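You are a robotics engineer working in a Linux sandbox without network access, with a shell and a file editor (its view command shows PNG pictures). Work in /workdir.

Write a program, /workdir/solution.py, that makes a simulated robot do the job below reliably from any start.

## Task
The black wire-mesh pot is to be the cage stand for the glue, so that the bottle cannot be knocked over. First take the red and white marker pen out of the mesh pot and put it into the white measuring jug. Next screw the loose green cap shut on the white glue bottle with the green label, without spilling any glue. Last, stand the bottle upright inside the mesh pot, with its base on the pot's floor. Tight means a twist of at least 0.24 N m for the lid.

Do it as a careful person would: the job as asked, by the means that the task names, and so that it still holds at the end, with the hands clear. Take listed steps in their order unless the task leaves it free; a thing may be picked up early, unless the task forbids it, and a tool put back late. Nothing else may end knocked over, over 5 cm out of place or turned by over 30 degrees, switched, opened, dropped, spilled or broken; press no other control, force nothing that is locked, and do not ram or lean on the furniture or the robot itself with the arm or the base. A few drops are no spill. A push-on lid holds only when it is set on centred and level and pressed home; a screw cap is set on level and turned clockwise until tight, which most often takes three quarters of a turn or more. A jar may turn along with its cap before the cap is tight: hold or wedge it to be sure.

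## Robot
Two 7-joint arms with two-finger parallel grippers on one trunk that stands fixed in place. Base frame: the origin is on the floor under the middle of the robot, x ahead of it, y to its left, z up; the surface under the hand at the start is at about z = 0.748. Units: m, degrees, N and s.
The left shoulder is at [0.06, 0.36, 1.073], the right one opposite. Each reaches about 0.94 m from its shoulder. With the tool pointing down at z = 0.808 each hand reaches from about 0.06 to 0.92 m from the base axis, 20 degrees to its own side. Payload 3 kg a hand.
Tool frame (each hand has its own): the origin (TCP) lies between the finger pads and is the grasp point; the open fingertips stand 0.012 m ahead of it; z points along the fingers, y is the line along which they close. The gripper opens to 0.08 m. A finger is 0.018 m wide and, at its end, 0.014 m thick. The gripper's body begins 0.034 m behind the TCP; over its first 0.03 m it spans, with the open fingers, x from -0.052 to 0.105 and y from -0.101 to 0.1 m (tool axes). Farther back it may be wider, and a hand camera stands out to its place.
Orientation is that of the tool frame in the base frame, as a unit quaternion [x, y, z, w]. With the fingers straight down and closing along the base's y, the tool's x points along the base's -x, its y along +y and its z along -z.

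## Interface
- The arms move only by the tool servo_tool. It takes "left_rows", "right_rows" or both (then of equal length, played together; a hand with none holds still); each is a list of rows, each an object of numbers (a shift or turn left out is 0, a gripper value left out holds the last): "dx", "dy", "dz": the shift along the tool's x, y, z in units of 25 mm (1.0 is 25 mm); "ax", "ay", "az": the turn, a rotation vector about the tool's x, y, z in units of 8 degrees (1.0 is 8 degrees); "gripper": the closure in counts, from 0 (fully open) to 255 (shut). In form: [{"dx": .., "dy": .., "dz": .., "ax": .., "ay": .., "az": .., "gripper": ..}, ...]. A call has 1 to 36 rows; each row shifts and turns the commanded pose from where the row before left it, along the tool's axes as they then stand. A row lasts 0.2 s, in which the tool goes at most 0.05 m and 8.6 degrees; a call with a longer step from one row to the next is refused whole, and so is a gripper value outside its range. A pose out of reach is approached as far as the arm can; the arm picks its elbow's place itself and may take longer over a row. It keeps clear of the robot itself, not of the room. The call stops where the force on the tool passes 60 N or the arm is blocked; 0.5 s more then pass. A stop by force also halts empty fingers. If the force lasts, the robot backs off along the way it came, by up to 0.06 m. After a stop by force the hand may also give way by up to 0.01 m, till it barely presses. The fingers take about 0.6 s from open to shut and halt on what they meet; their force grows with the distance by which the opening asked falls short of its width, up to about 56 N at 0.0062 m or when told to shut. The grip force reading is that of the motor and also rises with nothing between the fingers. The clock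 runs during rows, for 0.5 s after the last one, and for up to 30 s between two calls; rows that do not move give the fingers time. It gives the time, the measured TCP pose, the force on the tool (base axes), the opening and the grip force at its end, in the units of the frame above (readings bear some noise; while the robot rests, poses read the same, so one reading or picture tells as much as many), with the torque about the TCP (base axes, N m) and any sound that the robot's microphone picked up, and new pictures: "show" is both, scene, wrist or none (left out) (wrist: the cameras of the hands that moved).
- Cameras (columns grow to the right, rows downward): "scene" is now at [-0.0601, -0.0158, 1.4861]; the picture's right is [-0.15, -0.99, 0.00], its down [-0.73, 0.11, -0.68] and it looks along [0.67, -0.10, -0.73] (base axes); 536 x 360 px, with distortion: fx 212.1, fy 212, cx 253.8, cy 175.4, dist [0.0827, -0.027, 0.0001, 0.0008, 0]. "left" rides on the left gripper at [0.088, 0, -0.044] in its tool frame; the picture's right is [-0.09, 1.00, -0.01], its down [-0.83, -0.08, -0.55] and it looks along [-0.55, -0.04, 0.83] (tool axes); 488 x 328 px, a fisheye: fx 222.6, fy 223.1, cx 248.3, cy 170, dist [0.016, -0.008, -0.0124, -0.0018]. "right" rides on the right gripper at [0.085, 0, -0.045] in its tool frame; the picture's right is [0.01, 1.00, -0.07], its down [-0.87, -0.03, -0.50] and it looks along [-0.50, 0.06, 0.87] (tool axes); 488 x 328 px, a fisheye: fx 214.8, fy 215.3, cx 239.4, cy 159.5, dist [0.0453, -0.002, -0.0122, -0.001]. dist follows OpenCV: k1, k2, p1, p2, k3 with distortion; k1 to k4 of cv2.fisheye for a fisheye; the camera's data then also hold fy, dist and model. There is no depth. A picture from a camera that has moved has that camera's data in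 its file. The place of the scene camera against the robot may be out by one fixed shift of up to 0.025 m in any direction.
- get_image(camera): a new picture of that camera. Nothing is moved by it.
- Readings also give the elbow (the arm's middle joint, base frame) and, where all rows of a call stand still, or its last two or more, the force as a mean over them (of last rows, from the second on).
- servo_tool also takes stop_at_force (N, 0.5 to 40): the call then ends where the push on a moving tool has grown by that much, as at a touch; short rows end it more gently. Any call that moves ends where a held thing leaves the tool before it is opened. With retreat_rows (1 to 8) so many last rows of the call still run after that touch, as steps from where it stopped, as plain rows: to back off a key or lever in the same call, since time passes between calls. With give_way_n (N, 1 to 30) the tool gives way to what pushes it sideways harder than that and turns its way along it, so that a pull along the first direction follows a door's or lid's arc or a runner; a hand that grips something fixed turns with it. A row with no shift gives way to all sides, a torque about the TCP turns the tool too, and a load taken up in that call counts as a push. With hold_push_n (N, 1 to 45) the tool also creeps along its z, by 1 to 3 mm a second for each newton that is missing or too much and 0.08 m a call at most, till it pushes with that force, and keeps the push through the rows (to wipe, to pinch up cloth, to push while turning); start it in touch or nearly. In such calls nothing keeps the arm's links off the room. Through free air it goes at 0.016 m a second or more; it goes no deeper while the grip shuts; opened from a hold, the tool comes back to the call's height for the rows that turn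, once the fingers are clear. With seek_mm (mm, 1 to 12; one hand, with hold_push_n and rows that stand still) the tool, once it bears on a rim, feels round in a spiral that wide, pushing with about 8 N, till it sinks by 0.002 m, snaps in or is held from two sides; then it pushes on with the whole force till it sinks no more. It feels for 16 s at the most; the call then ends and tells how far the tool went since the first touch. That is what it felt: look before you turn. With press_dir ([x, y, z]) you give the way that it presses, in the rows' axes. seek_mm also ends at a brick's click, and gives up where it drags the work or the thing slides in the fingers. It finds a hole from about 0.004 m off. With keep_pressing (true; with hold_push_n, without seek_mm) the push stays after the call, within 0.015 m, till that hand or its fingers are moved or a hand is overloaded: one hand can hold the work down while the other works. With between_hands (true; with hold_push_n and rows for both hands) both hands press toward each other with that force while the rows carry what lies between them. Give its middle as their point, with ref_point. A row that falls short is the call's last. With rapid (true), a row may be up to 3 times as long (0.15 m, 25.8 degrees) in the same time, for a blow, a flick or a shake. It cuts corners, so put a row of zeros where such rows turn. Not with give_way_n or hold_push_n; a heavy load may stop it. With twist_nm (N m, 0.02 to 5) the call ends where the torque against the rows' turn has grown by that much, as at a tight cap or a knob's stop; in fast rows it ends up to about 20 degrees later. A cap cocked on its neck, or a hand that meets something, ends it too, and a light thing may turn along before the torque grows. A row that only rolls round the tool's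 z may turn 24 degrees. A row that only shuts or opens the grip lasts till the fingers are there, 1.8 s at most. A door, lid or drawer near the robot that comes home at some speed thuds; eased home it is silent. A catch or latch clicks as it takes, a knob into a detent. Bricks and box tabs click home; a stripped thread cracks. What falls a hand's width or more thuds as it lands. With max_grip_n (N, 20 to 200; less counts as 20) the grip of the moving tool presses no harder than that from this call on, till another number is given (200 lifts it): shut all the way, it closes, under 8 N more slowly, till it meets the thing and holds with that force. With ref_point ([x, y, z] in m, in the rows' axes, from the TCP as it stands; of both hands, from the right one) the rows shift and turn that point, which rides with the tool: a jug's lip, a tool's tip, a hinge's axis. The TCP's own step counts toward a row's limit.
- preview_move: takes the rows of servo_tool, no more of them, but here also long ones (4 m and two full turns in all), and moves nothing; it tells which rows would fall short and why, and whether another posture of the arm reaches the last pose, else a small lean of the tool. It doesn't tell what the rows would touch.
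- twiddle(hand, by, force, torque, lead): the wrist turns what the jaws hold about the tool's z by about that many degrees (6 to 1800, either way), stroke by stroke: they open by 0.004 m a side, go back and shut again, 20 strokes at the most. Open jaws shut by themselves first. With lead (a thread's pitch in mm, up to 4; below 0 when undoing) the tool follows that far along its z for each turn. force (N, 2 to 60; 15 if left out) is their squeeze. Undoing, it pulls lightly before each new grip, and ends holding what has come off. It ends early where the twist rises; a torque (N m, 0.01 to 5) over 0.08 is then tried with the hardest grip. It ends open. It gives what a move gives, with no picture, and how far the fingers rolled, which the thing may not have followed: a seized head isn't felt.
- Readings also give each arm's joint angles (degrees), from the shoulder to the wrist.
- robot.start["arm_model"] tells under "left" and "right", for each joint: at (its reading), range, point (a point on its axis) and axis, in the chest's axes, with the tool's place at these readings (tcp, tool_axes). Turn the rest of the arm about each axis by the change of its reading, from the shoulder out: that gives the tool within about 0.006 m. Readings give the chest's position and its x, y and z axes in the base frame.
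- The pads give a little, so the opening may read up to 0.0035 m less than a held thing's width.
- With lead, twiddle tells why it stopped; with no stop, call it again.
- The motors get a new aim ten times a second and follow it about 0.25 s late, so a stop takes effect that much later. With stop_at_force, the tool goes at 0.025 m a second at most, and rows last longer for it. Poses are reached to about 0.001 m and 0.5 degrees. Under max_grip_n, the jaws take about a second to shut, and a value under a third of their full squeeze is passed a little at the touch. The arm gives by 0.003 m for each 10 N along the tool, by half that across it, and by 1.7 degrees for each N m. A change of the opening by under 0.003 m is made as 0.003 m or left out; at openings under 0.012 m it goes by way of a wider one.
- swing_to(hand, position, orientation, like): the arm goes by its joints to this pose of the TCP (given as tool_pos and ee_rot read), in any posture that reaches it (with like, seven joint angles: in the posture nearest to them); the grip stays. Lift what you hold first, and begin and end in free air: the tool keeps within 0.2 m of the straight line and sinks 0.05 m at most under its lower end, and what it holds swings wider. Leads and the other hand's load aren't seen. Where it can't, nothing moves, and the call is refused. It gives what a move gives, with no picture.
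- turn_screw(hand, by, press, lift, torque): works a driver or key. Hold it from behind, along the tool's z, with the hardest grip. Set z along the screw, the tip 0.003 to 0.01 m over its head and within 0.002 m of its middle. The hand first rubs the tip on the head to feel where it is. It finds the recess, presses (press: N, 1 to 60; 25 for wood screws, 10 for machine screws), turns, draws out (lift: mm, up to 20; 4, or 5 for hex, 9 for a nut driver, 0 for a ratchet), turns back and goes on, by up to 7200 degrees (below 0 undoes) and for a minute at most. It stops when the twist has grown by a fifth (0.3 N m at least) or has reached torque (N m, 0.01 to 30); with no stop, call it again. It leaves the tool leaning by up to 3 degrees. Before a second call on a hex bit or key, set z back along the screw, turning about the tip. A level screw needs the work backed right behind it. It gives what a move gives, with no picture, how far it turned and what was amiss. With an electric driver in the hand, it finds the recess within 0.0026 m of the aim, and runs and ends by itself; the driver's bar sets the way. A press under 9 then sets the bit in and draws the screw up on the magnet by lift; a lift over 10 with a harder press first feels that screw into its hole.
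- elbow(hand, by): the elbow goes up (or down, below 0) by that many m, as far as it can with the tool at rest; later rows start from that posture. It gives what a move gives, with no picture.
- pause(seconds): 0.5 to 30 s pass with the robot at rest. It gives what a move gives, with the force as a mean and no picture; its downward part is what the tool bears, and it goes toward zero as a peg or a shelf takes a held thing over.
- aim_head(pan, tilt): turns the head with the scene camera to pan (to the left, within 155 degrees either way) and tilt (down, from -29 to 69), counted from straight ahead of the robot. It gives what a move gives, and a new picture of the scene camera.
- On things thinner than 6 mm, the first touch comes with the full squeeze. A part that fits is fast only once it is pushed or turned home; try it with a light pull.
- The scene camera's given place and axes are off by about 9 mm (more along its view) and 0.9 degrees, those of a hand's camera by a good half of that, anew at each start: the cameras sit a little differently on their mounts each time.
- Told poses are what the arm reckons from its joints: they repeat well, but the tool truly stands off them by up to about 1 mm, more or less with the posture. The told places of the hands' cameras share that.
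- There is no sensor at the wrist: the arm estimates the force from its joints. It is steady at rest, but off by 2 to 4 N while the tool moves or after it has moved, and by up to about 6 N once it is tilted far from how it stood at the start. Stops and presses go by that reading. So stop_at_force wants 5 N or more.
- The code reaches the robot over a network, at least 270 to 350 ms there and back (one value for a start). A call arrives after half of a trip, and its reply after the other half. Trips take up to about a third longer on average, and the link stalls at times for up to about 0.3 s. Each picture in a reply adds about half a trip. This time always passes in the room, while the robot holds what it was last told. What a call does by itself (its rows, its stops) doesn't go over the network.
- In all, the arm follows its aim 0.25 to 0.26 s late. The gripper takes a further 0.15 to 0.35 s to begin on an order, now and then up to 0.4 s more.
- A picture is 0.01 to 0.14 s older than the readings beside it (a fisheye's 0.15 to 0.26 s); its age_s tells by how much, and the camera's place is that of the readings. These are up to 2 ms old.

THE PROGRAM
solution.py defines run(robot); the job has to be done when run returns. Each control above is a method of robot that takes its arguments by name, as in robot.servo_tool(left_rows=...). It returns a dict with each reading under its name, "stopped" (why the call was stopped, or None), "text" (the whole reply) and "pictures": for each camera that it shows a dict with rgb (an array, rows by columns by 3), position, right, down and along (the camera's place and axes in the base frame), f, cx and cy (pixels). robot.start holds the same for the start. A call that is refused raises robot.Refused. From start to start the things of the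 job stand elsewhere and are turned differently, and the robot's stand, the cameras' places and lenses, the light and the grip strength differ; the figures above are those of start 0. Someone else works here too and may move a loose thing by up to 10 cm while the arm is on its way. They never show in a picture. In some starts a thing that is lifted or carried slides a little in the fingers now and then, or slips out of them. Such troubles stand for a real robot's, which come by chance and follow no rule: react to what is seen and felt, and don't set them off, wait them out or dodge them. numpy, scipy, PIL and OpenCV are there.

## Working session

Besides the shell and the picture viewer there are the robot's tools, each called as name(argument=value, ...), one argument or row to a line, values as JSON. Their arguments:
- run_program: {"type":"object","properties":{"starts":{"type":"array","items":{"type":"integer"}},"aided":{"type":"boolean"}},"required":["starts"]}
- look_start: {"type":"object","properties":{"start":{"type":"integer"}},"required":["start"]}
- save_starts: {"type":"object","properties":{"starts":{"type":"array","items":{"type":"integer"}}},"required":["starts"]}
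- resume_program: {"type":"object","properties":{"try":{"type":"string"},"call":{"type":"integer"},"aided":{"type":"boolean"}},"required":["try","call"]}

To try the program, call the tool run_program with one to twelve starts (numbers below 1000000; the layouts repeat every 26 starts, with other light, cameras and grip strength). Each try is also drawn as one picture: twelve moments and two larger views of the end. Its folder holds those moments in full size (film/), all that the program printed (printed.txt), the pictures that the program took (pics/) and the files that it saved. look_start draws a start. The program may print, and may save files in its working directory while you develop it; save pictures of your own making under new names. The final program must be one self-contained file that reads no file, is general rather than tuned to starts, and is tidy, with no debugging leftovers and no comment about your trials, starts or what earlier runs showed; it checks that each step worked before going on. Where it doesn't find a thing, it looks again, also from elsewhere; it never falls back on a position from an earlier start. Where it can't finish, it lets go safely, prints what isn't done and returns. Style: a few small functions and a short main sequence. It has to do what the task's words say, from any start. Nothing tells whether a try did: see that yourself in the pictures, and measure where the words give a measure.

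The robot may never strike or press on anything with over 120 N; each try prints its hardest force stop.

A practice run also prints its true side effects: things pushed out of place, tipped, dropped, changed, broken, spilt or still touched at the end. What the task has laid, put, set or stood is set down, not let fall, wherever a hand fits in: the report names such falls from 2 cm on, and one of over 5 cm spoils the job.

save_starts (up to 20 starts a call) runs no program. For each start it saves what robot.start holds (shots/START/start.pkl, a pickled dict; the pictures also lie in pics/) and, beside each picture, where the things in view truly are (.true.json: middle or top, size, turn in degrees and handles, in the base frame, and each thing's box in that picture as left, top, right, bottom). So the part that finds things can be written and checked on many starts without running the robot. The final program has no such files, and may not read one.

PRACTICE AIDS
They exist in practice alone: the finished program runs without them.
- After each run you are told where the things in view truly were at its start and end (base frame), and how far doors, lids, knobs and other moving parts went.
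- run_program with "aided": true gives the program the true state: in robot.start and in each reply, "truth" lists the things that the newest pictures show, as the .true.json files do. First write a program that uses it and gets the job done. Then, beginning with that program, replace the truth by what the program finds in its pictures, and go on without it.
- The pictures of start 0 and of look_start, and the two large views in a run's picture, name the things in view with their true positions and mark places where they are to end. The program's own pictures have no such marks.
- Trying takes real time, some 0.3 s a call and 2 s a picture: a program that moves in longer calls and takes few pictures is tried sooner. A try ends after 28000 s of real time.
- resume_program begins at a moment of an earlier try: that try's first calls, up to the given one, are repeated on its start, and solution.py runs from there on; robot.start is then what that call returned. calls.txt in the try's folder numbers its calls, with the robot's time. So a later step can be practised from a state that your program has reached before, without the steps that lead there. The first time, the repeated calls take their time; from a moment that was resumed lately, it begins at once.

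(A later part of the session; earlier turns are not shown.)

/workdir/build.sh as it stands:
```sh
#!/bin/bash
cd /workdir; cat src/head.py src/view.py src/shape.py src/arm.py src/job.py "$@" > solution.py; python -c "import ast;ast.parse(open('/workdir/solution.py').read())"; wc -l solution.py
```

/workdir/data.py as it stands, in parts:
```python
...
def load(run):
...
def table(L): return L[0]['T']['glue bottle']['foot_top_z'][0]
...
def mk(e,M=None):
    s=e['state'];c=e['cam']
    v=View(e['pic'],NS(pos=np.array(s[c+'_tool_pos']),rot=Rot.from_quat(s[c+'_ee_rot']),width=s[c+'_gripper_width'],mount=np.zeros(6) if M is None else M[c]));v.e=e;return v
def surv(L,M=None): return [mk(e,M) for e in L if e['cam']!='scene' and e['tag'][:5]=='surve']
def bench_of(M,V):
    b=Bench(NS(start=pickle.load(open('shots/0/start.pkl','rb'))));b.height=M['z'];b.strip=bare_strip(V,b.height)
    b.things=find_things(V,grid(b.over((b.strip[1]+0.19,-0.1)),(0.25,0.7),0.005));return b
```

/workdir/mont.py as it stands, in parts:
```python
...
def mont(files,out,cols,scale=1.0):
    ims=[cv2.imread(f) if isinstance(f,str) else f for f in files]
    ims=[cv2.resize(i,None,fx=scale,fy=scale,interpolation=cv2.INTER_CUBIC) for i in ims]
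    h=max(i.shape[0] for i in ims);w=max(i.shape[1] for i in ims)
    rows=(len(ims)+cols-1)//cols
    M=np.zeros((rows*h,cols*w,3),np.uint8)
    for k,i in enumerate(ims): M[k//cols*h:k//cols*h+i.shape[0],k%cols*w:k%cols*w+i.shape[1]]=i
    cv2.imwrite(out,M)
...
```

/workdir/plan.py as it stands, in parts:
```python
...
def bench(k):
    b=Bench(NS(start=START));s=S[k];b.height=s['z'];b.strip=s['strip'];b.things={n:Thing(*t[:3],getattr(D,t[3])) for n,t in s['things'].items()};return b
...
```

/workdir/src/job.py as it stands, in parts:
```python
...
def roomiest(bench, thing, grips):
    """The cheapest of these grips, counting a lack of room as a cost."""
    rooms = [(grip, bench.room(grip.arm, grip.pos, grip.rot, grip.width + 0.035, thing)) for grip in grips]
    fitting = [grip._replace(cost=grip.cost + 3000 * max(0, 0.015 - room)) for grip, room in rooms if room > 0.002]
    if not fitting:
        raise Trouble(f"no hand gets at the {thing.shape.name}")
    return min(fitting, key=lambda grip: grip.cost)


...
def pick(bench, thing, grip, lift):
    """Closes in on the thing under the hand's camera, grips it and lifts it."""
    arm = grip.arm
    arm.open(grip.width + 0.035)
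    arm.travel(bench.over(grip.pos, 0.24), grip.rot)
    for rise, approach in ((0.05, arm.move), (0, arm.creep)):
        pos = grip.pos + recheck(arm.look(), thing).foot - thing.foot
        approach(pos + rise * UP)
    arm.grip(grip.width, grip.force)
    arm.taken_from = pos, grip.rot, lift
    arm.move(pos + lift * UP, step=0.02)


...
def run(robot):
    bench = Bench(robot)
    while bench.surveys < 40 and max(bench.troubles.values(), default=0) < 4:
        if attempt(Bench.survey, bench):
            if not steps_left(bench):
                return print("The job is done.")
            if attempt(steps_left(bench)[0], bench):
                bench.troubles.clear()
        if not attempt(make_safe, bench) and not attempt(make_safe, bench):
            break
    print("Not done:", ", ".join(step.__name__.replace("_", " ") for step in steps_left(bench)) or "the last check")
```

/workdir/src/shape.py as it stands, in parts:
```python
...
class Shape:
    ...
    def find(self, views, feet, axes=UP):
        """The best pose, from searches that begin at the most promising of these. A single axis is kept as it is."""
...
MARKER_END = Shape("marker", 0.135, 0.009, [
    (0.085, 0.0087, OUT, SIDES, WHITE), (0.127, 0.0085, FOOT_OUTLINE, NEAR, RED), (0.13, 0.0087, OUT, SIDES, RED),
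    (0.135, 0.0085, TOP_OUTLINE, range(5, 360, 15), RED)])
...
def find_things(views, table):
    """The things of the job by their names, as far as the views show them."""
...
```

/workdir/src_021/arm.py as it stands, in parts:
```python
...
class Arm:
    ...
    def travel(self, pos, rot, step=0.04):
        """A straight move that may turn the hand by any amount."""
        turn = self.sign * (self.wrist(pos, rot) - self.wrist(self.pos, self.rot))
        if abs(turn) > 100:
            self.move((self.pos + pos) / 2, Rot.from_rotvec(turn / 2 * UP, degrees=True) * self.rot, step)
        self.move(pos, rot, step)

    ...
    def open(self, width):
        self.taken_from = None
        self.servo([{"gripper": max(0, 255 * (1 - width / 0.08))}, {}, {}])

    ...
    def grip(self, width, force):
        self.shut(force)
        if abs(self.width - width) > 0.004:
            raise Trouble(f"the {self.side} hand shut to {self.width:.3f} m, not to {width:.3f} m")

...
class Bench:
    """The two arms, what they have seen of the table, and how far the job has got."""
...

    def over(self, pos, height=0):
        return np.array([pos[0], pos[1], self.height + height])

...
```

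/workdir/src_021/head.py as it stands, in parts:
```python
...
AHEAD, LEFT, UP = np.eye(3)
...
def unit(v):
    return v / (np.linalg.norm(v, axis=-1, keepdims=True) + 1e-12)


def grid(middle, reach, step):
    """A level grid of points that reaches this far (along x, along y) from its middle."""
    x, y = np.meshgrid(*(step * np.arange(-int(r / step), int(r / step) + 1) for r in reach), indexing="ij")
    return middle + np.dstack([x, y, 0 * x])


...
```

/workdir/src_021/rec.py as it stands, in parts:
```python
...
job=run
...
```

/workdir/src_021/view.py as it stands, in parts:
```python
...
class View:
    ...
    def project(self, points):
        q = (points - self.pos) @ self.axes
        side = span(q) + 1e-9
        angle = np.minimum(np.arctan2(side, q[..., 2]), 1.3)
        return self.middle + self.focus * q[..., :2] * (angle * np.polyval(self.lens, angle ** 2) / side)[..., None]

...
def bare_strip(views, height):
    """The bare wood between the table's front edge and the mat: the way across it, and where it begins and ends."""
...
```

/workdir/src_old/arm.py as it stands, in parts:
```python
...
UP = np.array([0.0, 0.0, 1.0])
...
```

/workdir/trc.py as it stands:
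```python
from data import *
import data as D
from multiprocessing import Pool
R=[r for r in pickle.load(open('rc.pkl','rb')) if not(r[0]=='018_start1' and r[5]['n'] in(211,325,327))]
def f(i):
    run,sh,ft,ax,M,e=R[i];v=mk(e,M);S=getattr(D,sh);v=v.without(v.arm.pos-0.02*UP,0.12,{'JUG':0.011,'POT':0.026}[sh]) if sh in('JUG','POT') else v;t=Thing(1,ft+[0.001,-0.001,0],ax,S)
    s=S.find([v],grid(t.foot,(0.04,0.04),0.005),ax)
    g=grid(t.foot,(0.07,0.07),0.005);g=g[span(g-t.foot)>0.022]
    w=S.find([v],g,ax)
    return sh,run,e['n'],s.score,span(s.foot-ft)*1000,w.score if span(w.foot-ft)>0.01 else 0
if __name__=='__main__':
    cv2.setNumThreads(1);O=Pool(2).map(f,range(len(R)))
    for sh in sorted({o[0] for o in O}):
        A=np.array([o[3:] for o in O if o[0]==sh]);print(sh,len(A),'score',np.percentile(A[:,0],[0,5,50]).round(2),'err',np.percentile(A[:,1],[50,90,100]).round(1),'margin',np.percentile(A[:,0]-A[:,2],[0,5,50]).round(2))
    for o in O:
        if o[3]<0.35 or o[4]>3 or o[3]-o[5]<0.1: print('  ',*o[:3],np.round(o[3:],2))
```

run_program(
  starts=[112,116,117,118,119,120,121,122,123,124,125,126],
  aided=true,
)

```text
start 112: the program ran to its end; ended at 954 s after 466 calls; force stops 0; side effects: none; picture: runs/024_start112/film.png
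truly, at the start (base frame, m): marker pen middle [0.825, -0.058, 0.827], turned 112.0 degrees; measuring jug middle [0.757, -0.428, 0.828], turned -116.0 degrees; glue bottle middle [0.676, 0.057, 0.824], turned -80.0 degrees; pen pot top [0.842, -0.058, 0.759], turned 5.0 degrees; lid middle [0.698, 0.297, 0.763], turned -77.0 degrees
truly, at the end (base frame, m): marker pen middle [0.763, -0.415, 0.827], turned 44.0 degrees; measuring jug middle [0.757, -0.428, 0.828], turned -116.0 degrees; glue bottle middle [0.839, -0.058, 0.828], turned -89.0 degrees; pen pot top [0.842, -0.058, 0.759], turned 5.0 degrees
truly, parts that move: heat tool switch slides from 0 (shut) to 14 (open) mm: 0 at the start, 0 to 0 on the way, 0 at the end; paint box lid turns from 0 (shut) to 122 (open) degrees: 122 at the start, 122 to 122 on the way, 122 at the end; art book cover turns from 0 (shut) to 180 (open) degrees: -0 at the start, -0 to -0 on the way, -0 at the end
Trouble: a thing slipped out of the left hand at [0.7669 0.3253 0.7948]
Trouble: a thing slipped out of the left hand at [0.7659 0.3243 0.8685]
The cap is tightened with 0.61 N m.
The job is done.

start 116: the program ran to its end; ended at 889 s after 460 calls; force stops 0; side effects: none; picture: runs/024_start116/film.png
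truly, at the start (base frame, m): marker pen middle [0.742, -0.058, 0.823], turned 50.0 degrees; measuring jug middle [0.801, -0.345, 0.824], turned 161.0 degrees; glue bottle middle [0.797, 0.091, 0.821], turned -4.0 degrees; pen pot top [0.75, -0.073, 0.756], turned -56.0 degrees; pen pot middle [0.75, -0.073, 0.801], turned -56.0 degrees; lid middle [0.709, 0.301, 0.76], turned -109.0 degrees
truly, at the end (base frame, m): marker pen middle [0.813, -0.351, 0.823], turned 47.0 degrees; measuring jug middle [0.801, -0.345, 0.824], turned 161.0 degrees; glue bottle middle [0.748, -0.073, 0.825], turned -21.0 degrees; pen pot top [0.75, -0.073, 0.756], turned -56.0 degrees; lid middle [0.748, -0.073, 0.889], turned -78.0 degrees
truly, parts that move: paint box lid turns from 0 (shut) to 122 (open) degrees: 122 at the start, 122 to 122 on the way, 122 at the end; heat tool switch slides from 0 (shut) to 14 (open) mm: 0 at the start, 0 to 0 on the way, 0 at the end; art book cover turns from 0 (shut) to 180 (open) degrees: -0 at the start, -0 to -0 on the way, -0 at the end
Trouble: a thing slipped out of the right hand at [ 0.7435 -0.0595  0.9568]
Trouble: a thing slipped out of the left hand at [0.7397 0.3361 0.7947]
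The cap is tightened with 0.38 N m.
The job is done.

start 117: the program ran to its end; ended at 688 s after 338 calls; force stops 0; side effects: none; picture: runs/024_start117/film.png
truly, at the start (base frame, m): marker pen middle [0.605, -0.244, 0.83], turned -127.0 degrees; measuring jug middle [0.627, -0.462, 0.831], turned 126.0 degrees; glue bottle middle [0.728, -0.13, 0.827], turned -146.0 degrees; pen pot top [0.596, -0.229, 0.762], turned 127.0 degrees; lid middle [0.703, 0.227, 0.766], turned -82.0 degrees
truly, at the end (base frame, m): marker pen middle [0.64, -0.475, 0.83], turned -102.0 degrees; measuring jug middle [0.627, -0.462, 0.831], turned 126.0 degrees; glue bottle middle [0.594, -0.228, 0.831], turned -153.0 degrees; pen pot top [0.597, -0.23, 0.762], turned 127.0 degrees; lid middle [0.594, -0.228, 0.896], turned -17.0 degrees; pen pot middle [0.597, -0.23, 0.807], turned 127.0 degrees; rinsing bowl middle [0.847, -0.474, 0.788], turned -132.0 degrees
truly, parts that move: paint box lid turns from 0 (shut) to 122 (open) degrees: 122 at the start, 122 to 122 on the way, 122 at the end; heat tool switch slides from 0 (shut) to 14 (open) mm: 0 at the start, 0 to 0 on the way, 0 at the end; art book cover turns from 0 (shut) to 180 (open) degrees: -0 at the start, -0 to -0 on the way, -0 at the end
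The cap is tightened with 0.74 N m.
The job is done.

start 118: the program ran to its end; ended at 1010 s after 506 calls; force stops 0; side effects: none; picture: runs/024_start118/film.png
truly, at the start (base frame, m): marker pen middle [0.758, -0.041, 0.815], turned 90.0 degrees; measuring jug middle [0.728, -0.389, 0.816], turned -88.0 degrees; glue bottle middle [0.631, 0.154, 0.813], turned 149.0 degrees; pen pot top [0.773, -0.048, 0.748], turned -16.0 degrees; lid middle [0.696, 0.314, 0.752], turned -71.0 degrees
truly, at the end (base frame, m): marker pen middle [0.721, -0.374, 0.815], turned 31.0 degrees; measuring jug middle [0.728, -0.389, 0.816], turned -88.0 degrees; glue bottle middle [0.771, -0.047, 0.817], turned 139.0 degrees; pen pot top [0.773, -0.048, 0.748], turned -16.0 degrees
truly, parts that move: heat tool switch slides from 0 (shut) to 14 (open) mm: 0 at the start, 0 to 0 on the way, 0 at the end; paint box lid turns from 0 (shut) to 122 (open) degrees: 122 at the start, 122 to 122 on the way, 122 at the end; art book cover turns from 0 (shut) to 180 (open) degrees: -0 at the start, -0 to -0 on the way, -0 at the end
Trouble: a thing slipped out of the right hand at [ 0.7574 -0.0428  0.9432]
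Trouble: a thing slipped out of the right hand at [ 0.7625 -0.1284  1.0464]
Trouble: a thing slipped out of the left hand at [0.6307 0.1529 0.9039]
The cap is tightened with 0.53 N m.
The job is done.

start 119: the program ran to its end; ended at 720 s after 346 calls; force stops 0; side effects: none; picture: runs/024_start119/film.png
truly, at the start (base frame, m): marker pen middle [0.755, 0.087, 0.822], turned 116.0 degrees; measuring jug middle [0.711, -0.083, 0.823], turned 158.0 degrees; glue bottle middle [0.735, 0.295, 0.819], turned 169.0 degrees; pen pot top [0.772, 0.088, 0.754], turned 10.0 degrees; pen pot middle [0.772, 0.088, 0.799], turned 10.0 degrees
truly, at the end (base frame, m): marker pen middle [0.722, -0.09, 0.822], turned 126.0 degrees; measuring jug middle [0.711, -0.083, 0.823], turned 158.0 degrees; glue bottle middle [0.771, 0.088, 0.823], turned 153.0 degrees; pen pot top [0.772, 0.088, 0.754], turned 10.0 degrees; bauble card middle [0.765, 0.624, 0.751], turned -98.0 degrees; felt pen middle [0.87, 0.478, 0.758], turned -87.0 degrees; lid middle [0.771, 0.088, 0.888], turned -60.0 degrees
truly, parts that move: heat tool switch slides from 0 (shut) to 14 (open) mm: 0 at the start, 0 to 0 on the way, 0 at the end; paint box lid turns from 0 (shut) to 122 (open) degrees: 122 at the start, 122 to 122 on the way, 122 at the end; art book cover turns from 0 (shut) to 180 (open) degrees: -0 at the start, -0 to -0 on the way, -0 at the end
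The cap is tightened with 0.62 N m.
The job is done.

start 120: the program ran to its end; ended at 704 s after 347 calls; force stops 0; side effects: none; picture: runs/024_start120/film.png
truly, at the start (base frame, m): marker pen middle [0.762, -0.291, 0.821], turned -166.0 degrees; measuring jug middle [0.612, -0.418, 0.822], turned 60.0 degrees; glue bottle middle [0.644, 0.067, 0.819], turned -88.0 degrees; pen pot top [0.765, -0.274, 0.754], turned 88.0 degrees; lid middle [0.651, 0.272, 0.758], turned -85.0 degrees
truly, at the end (base frame, m): marker pen middle [0.604, -0.436, 0.822], turned 176.0 degrees; measuring jug middle [0.612, -0.418, 0.822], turned 60.0 degrees; glue bottle middle [0.762, -0.274, 0.823], turned -113.0 degrees; pen pot top [0.765, -0.274, 0.754], turned 88.0 degrees; lid middle [0.762, -0.274, 0.887], turned -29.0 degrees; pen pot middle [0.765, -0.274, 0.799], turned 88.0 degrees; rinsing bowl middle [0.825, -0.429, 0.782], turned -145.0 degrees
truly, parts that move: heat tool switch slides from 0 (shut) to 14 (open) mm: 0 at the start, 0 to 0 on the way, 0 at the end; paint box lid turns from 0 (shut) to 122 (open) degrees: 122 at the start, 122 to 122 on the way, 122 at the end; art book cover turns from 0 (shut) to 180 (open) degrees: -0 at the start, -0 to -0 on the way, -0 at the end
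The cap is tightened with 0.52 N m.
The job is done.

start 121: the program ran to its end; ended at 708 s after 340 calls; force stops 0; side effects: none; picture: runs/024_start121/film.png
truly, at the start (base frame, m): marker pen middle [0.72, -0.174, 0.824], turned 80.0 degrees; measuring jug middle [0.663, -0.649, 0.825], turned -161.0 degrees; glue bottle middle [0.761, -0.053, 0.821], turned 64.0 degrees; pen pot top [0.734, -0.183, 0.756], turned -26.0 degrees; lid middle [0.696, 0.198, 0.76], turned -80.0 degrees
truly, at the end (base frame, m): marker pen middle [0.678, -0.644, 0.824], turned 41.0 degrees; measuring jug middle [0.663, -0.649, 0.825], turned -161.0 degrees; glue bottle middle [0.731, -0.182, 0.825], turned 54.0 degrees; pen pot top [0.734, -0.183, 0.756], turned -26.0 degrees; lid middle [0.731, -0.182, 0.89], turned -12.0 degrees; pen pot middle [0.734, -0.183, 0.801], turned -26.0 degrees; sponge middle [0.867, -0.332, 0.77]
truly, parts that move: heat tool switch slides from 0 (shut) to 14 (open) mm: 0 at the start, 0 to 0 on the way, 0 at the end; paint box lid turns from 0 (shut) to 122 (open) degrees: 122 at the start, 122 to 122 on the way, 122 at the end; art book cover turns from 0 (shut) to 180 (open) degrees: -0 at the start, -0 to -0 on the way, -0 at the end
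The cap is tightened with 0.47 N m.
The job is done.

start 122: the program ran to its end; ended at 688 s after 338 calls; force stops 0; side effects: none; picture: runs/024_start122/film.png
truly, at the start (base frame, m): marker pen middle [0.664, -0.274, 0.815], turned -7.0 degrees; measuring jug middle [0.632, -0.536, 0.816], turned -4.0 degrees; glue bottle middle [0.659, 0.069, 0.812], turned -169.0 degrees; pen pot top [0.655, -0.288, 0.747], turned -114.0 degrees; pen pot middle [0.655, -0.288, 0.792], turned -114.0 degrees
truly, at the end (base frame, m): marker pen middle [0.62, -0.536, 0.815], turned -60.0 degrees; measuring jug middle [0.632, -0.536, 0.816], turned -4.0 degrees; glue bottle middle [0.656, -0.286, 0.816], turned 164.0 degrees; pen pot top [0.655, -0.288, 0.747], turned -114.0 degrees; lid middle [0.656, -0.286, 0.881], turned 17.0 degrees; pen pot middle [0.655, -0.288, 0.792], turned -114.0 degrees; sponge middle [0.809, -0.334, 0.761]; rinsing bowl middle [0.876, -0.518, 0.772], turned -52.0 degrees
truly, parts that move: heat tool switch slides from 0 (shut) to 14 (open) mm: 0 at the start, 0 to 0 on the way, 0 at the end; paint box lid turns from 0 (shut) to 122 (open) degrees: 122 at the start, 122 to 122 on the way, 122 at the end; art book cover turns from 0 (shut) to 180 (open) degrees: -0 at the start, -0 to -0 on the way, -0 at the end
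The cap is tightened with 0.49 N m.
The job is done.

start 123: the program ran to its end; ended at 404 s after 204 calls; force stops 0; side effects: none; picture: runs/024_start123/film.png
truly, at the start (base frame, m): marker pen middle [0.858, -0.137, 0.823], turned -10.0 degrees; measuring jug middle [0.806, -0.325, 0.826], turned -20.0 degrees; glue bottle middle [0.647, 0.035, 0.823], turned -170.0 degrees; pen pot top [0.873, -0.138, 0.759], turned 174.0 degrees; lid middle [0.704, 0.274, 0.762], turned -105.0 degrees
truly, at the end (base frame, m): marker pen middle [0.858, -0.137, 0.823], turned -10.0 degrees; measuring jug middle [0.806, -0.325, 0.826], turned -20.0 degrees; glue bottle middle [0.647, 0.035, 0.823], turned -170.0 degrees; pen pot top [0.873, -0.138, 0.759], turned 174.0 degrees; lid middle [0.704, 0.274, 0.762], turned -105.0 degrees
truly, parts that move: paint box lid turns from 0 (shut) to 122 (open) degrees: 122 at the start, 122 to 122 on the way, 122 at the end
Trouble: the marker is no longer where it was
Trouble: the marker is no longer where it was
Trouble: the marker is no longer where it was
Trouble: the marker is no longer where it was
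Not done: marker into jug, cap onto bottle, bottle into pot

start 124: the program ran to its end; ended at 1015 s after 510 calls; force stops 0; side effects: none; picture: runs/024_start124/film.png
truly, at the start (base frame, m): marker pen middle [0.716, -0.122, 0.813], turned 93.0 degrees; measuring jug middle [0.69, -0.268, 0.814], turned -7.0 degrees; glue bottle middle [0.804, 0.003, 0.81], turned -61.0 degrees; pen pot top [0.731, -0.128, 0.745], turned -14.0 degrees; lid middle [0.744, 0.231, 0.749], turned -61.0 degrees
truly, at the end (base frame, m): marker pen middle [0.674, -0.266, 0.813], turned 94.0 degrees; measuring jug middle [0.69, -0.268, 0.814], turned -7.0 degrees; glue bottle middle [0.731, -0.129, 0.814], turned -69.0 degrees; pen pot top [0.733, -0.128, 0.745], turned -14.0 degrees; lid middle [0.731, -0.129, 0.879], turned -6.0 degrees
truly, parts that move: heat tool switch slides from 0 (shut) to 14 (open) mm: 0 at the start, 0 to 0 on the way, 0 at the end; paint box lid turns from 0 (shut) to 122 (open) degrees: 122 at the start, 122 to 122 on the way, 122 at the end; art book cover turns from 0 (shut) to 180 (open) degrees: -0 at the start, -0 to -0 on the way, -0 at the end
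Trouble: a thing slipped out of the right hand at [ 0.7131 -0.1227  1.0079]
Trouble: a thing slipped out of the left hand at [0.8041 0.0011 0.9017]
Trouble: a thing slipped out of the left hand at [0.7635 0.2692 0.783 ]
The cap is tightened with 0.59 N m.
The job is done.

start 125: the program ran to its end; ended at 685 s after 338 calls; force stops 0; side effects: none; picture: runs/024_start125/film.png
truly, at the start (base frame, m): marker pen middle [0.686, -0.109, 0.816], turned -105.0 degrees; measuring jug middle [0.705, -0.334, 0.817], turned -138.0 degrees; glue bottle middle [0.723, 0.105, 0.814], turned -6.0 degrees; pen pot top [0.673, -0.098, 0.749], turned 148.0 degrees; pen pot middle [0.673, -0.098, 0.794], turned 148.0 degrees
truly, at the end (base frame, m): marker pen middle [0.718, -0.326, 0.816], turned -152.0 degrees; measuring jug middle [0.705, -0.334, 0.817], turned -138.0 degrees; glue bottle middle [0.671, -0.099, 0.818], turned -18.0 degrees; pen pot top [0.673, -0.098, 0.749], turned 148.0 degrees; lid middle [0.671, -0.099, 0.882], turned -6.0 degrees
truly, parts that move: heat tool switch slides from 0 (shut) to 14 (open) mm: 0 at the start, 0 to 0 on the way, 0 at the end; paint box lid turns from 0 (shut) to 122 (open) degrees: 122 at the start, 122 to 122 on the way, 122 at the end; art book cover turns from 0 (shut) to 180 (open) degrees: -0 at the start, -0 to -0 on the way, -0 at the end
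The cap is tightened with 0.46 N m.
The job is done.

start 126: the program ran to its end; ended at 1037 s after 497 calls; force stops 0; side effects: none; picture: runs/024_start126/film.png
truly, at the start (base frame, m): marker pen middle [0.644, -0.363, 0.818], turned 143.0 degrees; measuring jug middle [0.641, -0.493, 0.819], turned -11.0 degrees; glue bottle middle [0.613, -0.201, 0.815], turned 173.0 degrees; pen pot top [0.659, -0.355, 0.75], turned 36.0 degrees
truly, at the end (base frame, m): marker pen middle [0.629, -0.493, 0.818], turned -180.0 degrees; measuring jug middle [0.641, -0.493, 0.819], turned -11.0 degrees; glue bottle middle [0.657, -0.354, 0.819], turned 153.0 degrees; pen pot top [0.659, -0.355, 0.75], turned 36.0 degrees; lid middle [0.657, -0.354, 0.884], turned -62.0 degrees; pen pot middle [0.659, -0.355, 0.795], turned 36.0 degrees; sponge middle [0.883, -0.431, 0.765]
truly, parts that move: paint box lid turns from 0 (shut) to 122 (open) degrees: 122 at the start, 122 to 122 on the way, 122 at the end; heat tool switch slides from 0 (shut) to 14 (open) mm: 0 at the start, 0 to 0 on the way, 0 at the end; art book cover turns from 0 (shut) to 180 (open) degrees: -0 at the start, -0 to -0 on the way, -0 at the end
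Trouble: a thing slipped out of the right hand at [ 0.6419 -0.3619  0.956 ]
Trouble: a thing slipped out of the right hand at [ 0.6398 -0.3651  1.0508]
Trouble: a thing slipped out of the right hand at [ 0.6363 -0.3655  1.042 ]
The cap is tightened with 0.44 N m.
The job is done.
```

```bash
cd /workdir && grep -E "SURVEY|GRIP|RECHECK| T " runs/024_start123/trace.txt | cut -c1-260 | head -20; cat vrc.py; cat mont.py; python - <<'E'
from data import *
L=load('runs/024_start123')
for e in L:
    if 'pick' in e['tag']: print(e['n'],e['tag'],e['state'][e['cam']+'_tool_pos'])
print(L[-1]['T']['marker pen'],L[-1]['T']['pen pot'])
ims=[e['pic']['rgb'] for e in L if 'pick' in e['tag']][:2]
cv2.imwrite('v/a.png',cv2.resize(np.hstack(ims)[...,::-1],None,fx=1.6,fy=1.6,interpolation=cv2.INTER_CUBIC))
E
```

```text
1    T {'marker': ([0.858, -0.137, 0.823], -10.0, 101), 'jug': ([0.806, -0.325, 0.826], -20.0, 0), 'cap': ([0.704, 0.274, 0.762], -105.0, 0), 'bottle': ([0.647, 0.035, 0.823], -170.0, 0)}
5    T {'pot': ([0.871, -0.138, 0.804], 174.0, 2)}
39 SURVEY 0.7544 False ['jug 0.68 (0.791,-0.321) e1', 'pot 0.43 (0.870,-0.137) e3', 'bottle 0.68 (0.647,0.035) e0', 'marker 0.74 (0.857,-0.138) e2 tilt26@170', 'cap 0.89 (0.704,0.275) e1']
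39 GRIP ('right', 38, 28, 0.126, 91)
88 SURVEY 0.7544 False ['jug 0.66 (0.792,-0.321) e1', 'pot 0.45 (0.871,-0.137) e2', 'bottle 0.67 (0.647,0.035) e1', 'marker 0.72 (0.857,-0.138) e2 tilt27@170', 'cap 0.89 (0.704,0.275) e1']
88 GRIP ('right', 36, 28, 0.126, 92)
138 SURVEY 0.7544 False ['jug 0.67 (0.792,-0.321) e1', 'pot 0.48 (0.870,-0.137) e3', 'bottle 0.67 (0.648,0.036) e1', 'marker 0.75 (0.858,-0.138) e1 tilt27@170', 'cap 0.89 (0.704,0.275) e1']
138 GRIP ('right', 38, 28, 0.126, 92)
189 SURVEY 0.7544 False ['jug 0.70 (0.791,-0.320) e1', 'pot 0.44 (0.871,-0.137) e3', 'bottle 0.66 (0.647,0.035) e1', 'marker 0.71 (0.857,-0.138) e1 tilt27@172', 'cap 0.89 (0.704,0.275) e1']
189 GRIP ('right', 36, 28, 0.126, 92)
from trc import *
ims=[]
for a in sys.argv[1:]:
    r,n=a.split(':')
    run,sh,ft,ax,M,e=[x for x in R if x[0]==r and x[5]['n']==int(n)][0];v=mk(e,M);S=getattr(D,sh)
    s=S.find([v],grid(ft,(0.04,0.04),0.005),ax)
    im=e['pic']['rgb'][...,::-1].copy();im[v.image[...,3]==0]//=2
    for f,c in((ft,(0,255,0)),(s.foot,(0,0,255))):
        across=unit(np.cross(ax,v.pos-f));P=f+S.edge@np.array([np.cross(across,ax),across,ax])
        for p in v.project(P): cv2.circle(im,tuple(int(round(x)) for x in p),0,c,-1)
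    ims.append(im)
mont(ims,'v/a.png',3)
import sys,cv2,numpy as np
def mont(files,out,cols,scale=1.0):
    ims=[cv2.imread(f) if isinstance(f,str) else f for f in files]
    ims=[cv2.resize(i,None,fx=scale,fy=scale,interpolation=cv2.INTER_CUBIC) for i in ims]
    h=max(i.shape[0] for i in ims);w=max(i.shape[1] for i in ims)
    rows=(len(ims)+cols-1)//cols
    M=np.zeros((rows*h,cols*w,3),np.uint8)
    for k,i in enumerate(ims): M[k//cols*h:k//cols*h+i.shape[0],k%cols*w:k%cols*w+i.shape[1]]=i
    cv2.imwrite(out,M)
if __name__=='__main__':
    mont(sys.argv[4:],sys.argv[1],int(sys.argv[2]),float(sys.argv[3]))
42 marker_into_jug/put_into/fetch/pick/look [0.832, -0.1333, 0.9952]
91 marker_into_jug/put_into/fetch/pick/look [0.83, -0.1332, 0.9942]
141 marker_into_jug/put_into/fetch/pick/look [0.8304, -0.1329, 0.9938]
192 marker_into_jug/put_into/fetch/pick/look [0.8305, -0.1341, 0.9931]
{'name': 'marker pen', 'centre': [0.858, -0.137, 0.823], 'size': [0.135, 0.02, 0.018], 'yaw': -10.0, 'tilt': 101, 'foot_top_z': [0.757, 0.89]} {'name': 'pen pot', 'centre': [0.871, -0.138, 0.804], 'size': [0.08, 0.08, 0.098], 'yaw': 174.0, 'tilt': 2, 'foot_top_z': [0.754, 0.855]}
```

View /workdir/v/a.png

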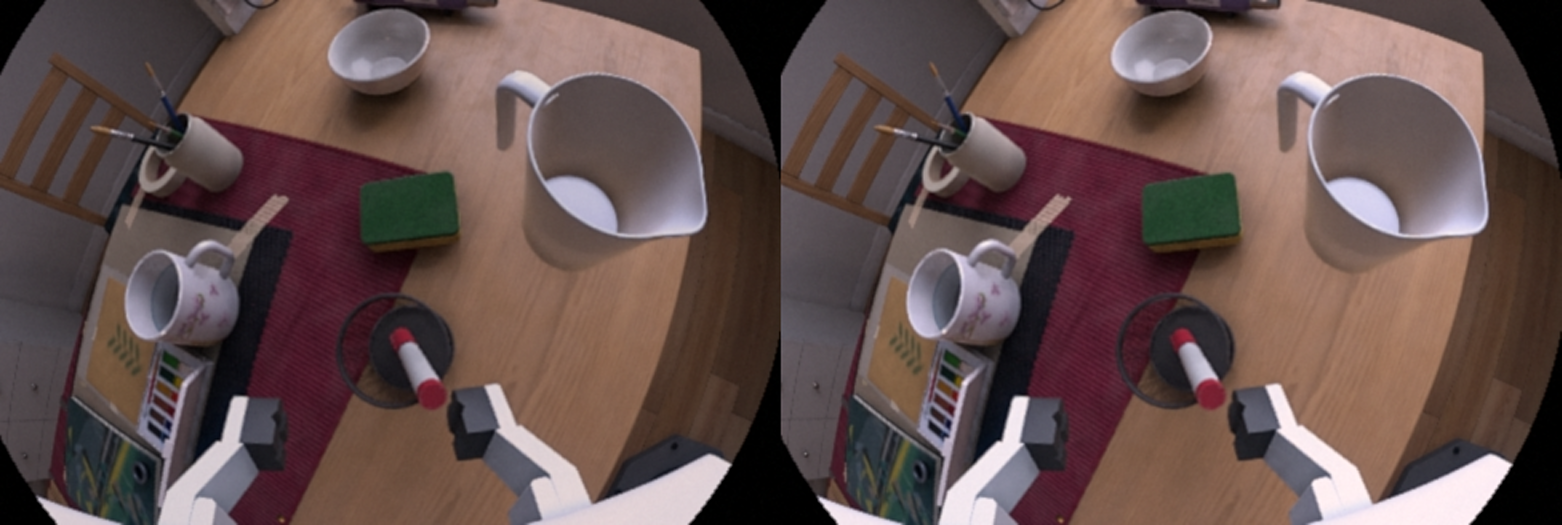

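```bash
cd /workdir && cat > t22.py <<'E'
from data import *
L=load('runs/024_start123');M=L[0]['cal'];ims=[]
b=Bench(NS(start=pickle.load(open('shots/0/start.pkl','rb'))));b.height=M['z'];b.strip=bare_strip(surv([e for e in L if e['sv']==0],M),b.height)
for sv in (0,1):
    V=surv([e for e in L if e['sv']==sv],M);m=find_things(V,b.table(0,0.36,0.7,0.005))['marker']._replace(shape=MARKER_END)
    e=[e for e in L if e['sv']==sv and 'pick' in e['tag']][0];v=mk(e,M);S=MARKER_END;ft,ax=m.foot,m.axis
    s=S.find([v],grid(ft,(0.04,0.04),0.005),ax);n=S.find([v],grid(ft,(0.006,0.006),0.005),ax);print(s.score,s.foot-ft,n.score,n.foot-ft)
    im=e['pic']['rgb'][...,::-1].copy();im[v.image[...,3]==0]//=2;im=cv2.resize(im,None,fx=3,fy=3,interpolation=cv2.INTER_CUBIC)
    for f,c in((ft,(0,255,0)),(s.foot,(255,255,0))):
        across=unit(np.cross(ax,v.pos-f));P=f+S.edge@np.array([np.cross(across,ax),across,ax])
        for p in v.project(P): cv2.circle(im,tuple(int(round(x*3+1)) for x in p),1,c,-1)
    ims.append(im[450:950,400:1100])
mont(ims,'v/a.png',2)
E
python t22.py; cat mkrc.py trc.py
```

```text
0.7383359393233008 [ 0.0354 -0.0213  0.    ] 0.38445050975299094 [ 0.0049 -0.0019  0.    ]
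0.7362801902079465 [ 0.0357 -0.0209  0.    ] 0.49140607058753993 [0.0013 0.0015 0.    ]
# collects every close view that was used for a recheck, with the true pose of the thing
from data import *
import re
out=[]
for run in sorted(glob.glob('runs/01[6-9]*')+glob.glob('runs/02*')):
    L=load(run);M=L[0]['cal'];z=M['z']
    if not L[0]['truth']: continue
    SV=[(int(l.split()[0]),l) for l in open(run+'/trace.txt') if ' SURVEY ' in l]
    for e in L:
        t=e['tag']
        if e['cam']=='scene' or t[:5] in('surve','start'): continue
        if 'set_cap_on' in t and e['cam']=='right': continue
        st=e['state'];p=np.array(st[e['cam']+'_tool_pos'])
        if t.endswith('put_into/look'): n,sh=('jug','JUG') if t[0]=='m' else('pot','POT')
        elif t[0]=='m': n,sh='pen','MARKER'
        elif t[0]=='b': n,sh='bottle','SHUT_BOTTLE'
        elif 'screw_shut/fetch' in t or 'stand_up' in t: n,sh='cap','CAP'
        else: n,sh='bottle','OPEN_BOTTLE'
        if sh=='OPEN_BOTTLE' and span(foot(e,'cap',z)-foot(e,n,z))<0.005 and e['T']['lid']['centre'][2]<z+0.15: sh='SHUT_BOTTLE'
        f=foot(e,n,z);ax=UP
        if n=='pen':
            l=[l for k,l in SV if k<=e['n']][-1];m=re.search(r"'marker [^']*tilt(\d+)@(-?\d+)",l)
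            if m: ax=flat(int(m[2]))*np.sin(np.radians(int(m[1])))+UP*np.cos(np.radians(int(m[1])))
            c=np.array(e['T']['marker pen']['centre']);f=c-ax*0.0675
            f[2]=z+(0.002 if not m else 0.0085)
        out.append((run[5:],sh,f,ax,M,{k:e[k] for k in('pic','state','cam','n','tag')}))
pickle.dump(out,open('rc.pkl','wb'));print(len(out))
from data import *
import data as D
from multiprocessing import Pool
R=[r for r in pickle.load(open('rc.pkl','rb')) if not(r[0]=='018_start1' and r[5]['n'] in(211,325,327))]
def f(i):
    run,sh,ft,ax,M,e=R[i];v=mk(e,M);S=getattr(D,sh);v=v.without(v.arm.pos-0.02*UP,0.12,{'JUG':0.011,'POT':0.026}[sh]) if sh in('JUG','POT') else v;t=Thing(1,ft+[0.001,-0.001,0],ax,S)
    s=S.find([v],grid(t.foot,(0.04,0.04),0.005),ax)
    g=grid(t.foot,(0.07,0.07),0.005);g=g[span(g-t.foot)>0.022]
    w=S.find([v],g,ax)
    return sh,run,e['n'],s.score,span(s.foot-ft)*1000,w.score if span(w.foot-ft)>0.01 else 0
if __name__=='__main__':
    cv2.setNumThreads(1);O=Pool(2).map(f,range(len(R)))
    for sh in sorted({o[0] for o in O}):
        A=np.array([o[3:] for o in O if o[0]==sh]);print(sh,len(A),'score',np.percentile(A[:,0],[0,5,50]).round(2),'err',np.percentile(A[:,1],[50,90,100]).round(1),'margin',np.percentile(A[:,0]-A[:,2],[0,5,50]).round(2))
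    for o in O:
        if o[3]<0.35 or o[4]>3 or o[3]-o[5]<0.1: print('  ',*o[:3],np.round(o[3:],2))
```

View /workdir/v/a.png

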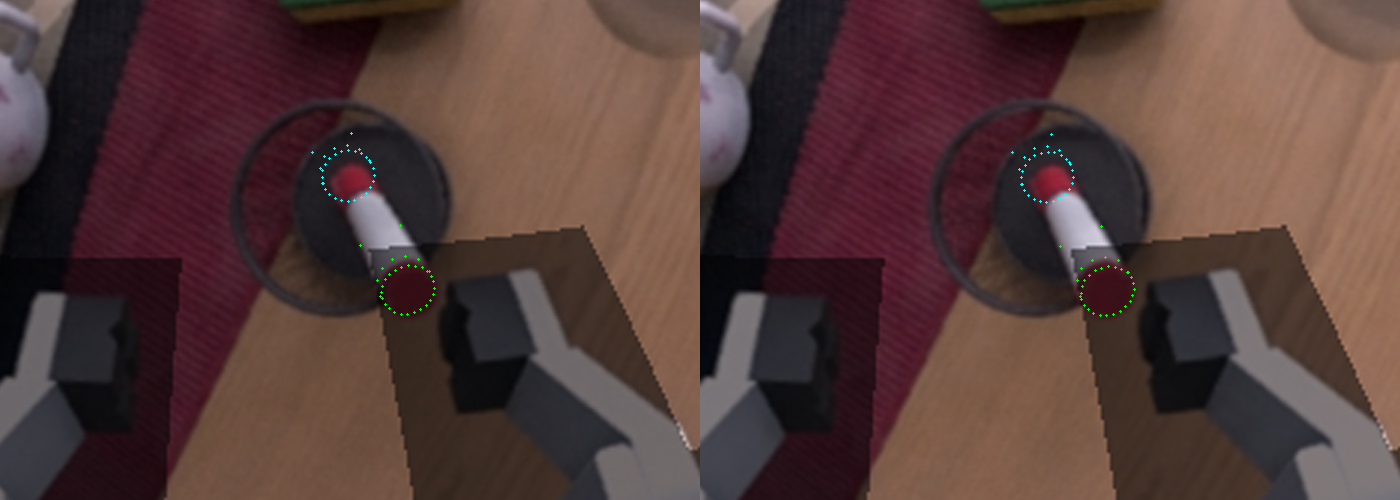

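```bash
cd /workdir && python - <<'E'
p='src/job.py';s=open(p).read()
def rep(a,b):
    global s
    assert s.count(a)==1,a
    s=s.replace(a,b)
rep('''    arm = grip.arm
    arm.open(grip.width + 0.035)
    arm.travel(bench.over(grip.pos, 0.24), grip.rot)
''','''    arm, across = grip.arm, grip.rot.apply(LEFT)
    above = unit(UP - across[2] * across)  # keeps the thing midway between the fingers
    arm.open(grip.width + 0.035)
    arm.travel(grip.pos + (bench.height + 0.24 - grip.pos[2]) / above[2] * above, grip.rot)
''')
rep("        approach(pos + rise * UP)","        approach(pos + rise * above)")
rep('''"""The cheapest of these grips, counting a lack of room as a cost."""''','''"""The cheapest of these grips, counting a lack of room as a cost. A trouble that recurs varies the choice."""''')
rep("    return min(fitting, key=lambda grip: grip.cost)","    return min(fitting, key=lambda grip: grip.cost + np.random.uniform(0, 40 * max(0, bench.repeats - 1)))")
rep("max(bench.troubles.values(), default=0) < 4","bench.repeats < 5")
open(p,'w').write(s)
p='src/arm.py';s=open(p).read()
rep('''    def over(self, pos, height=0):''','''    repeats = property(lambda self: max(self.troubles.values(), default=0))

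    def over(self, pos, height=0):''')
open(p,'w').write(s)
E
./build.sh src/rec.py; python plan.py | grep -c True
```

```text
915 solution.py
25
```

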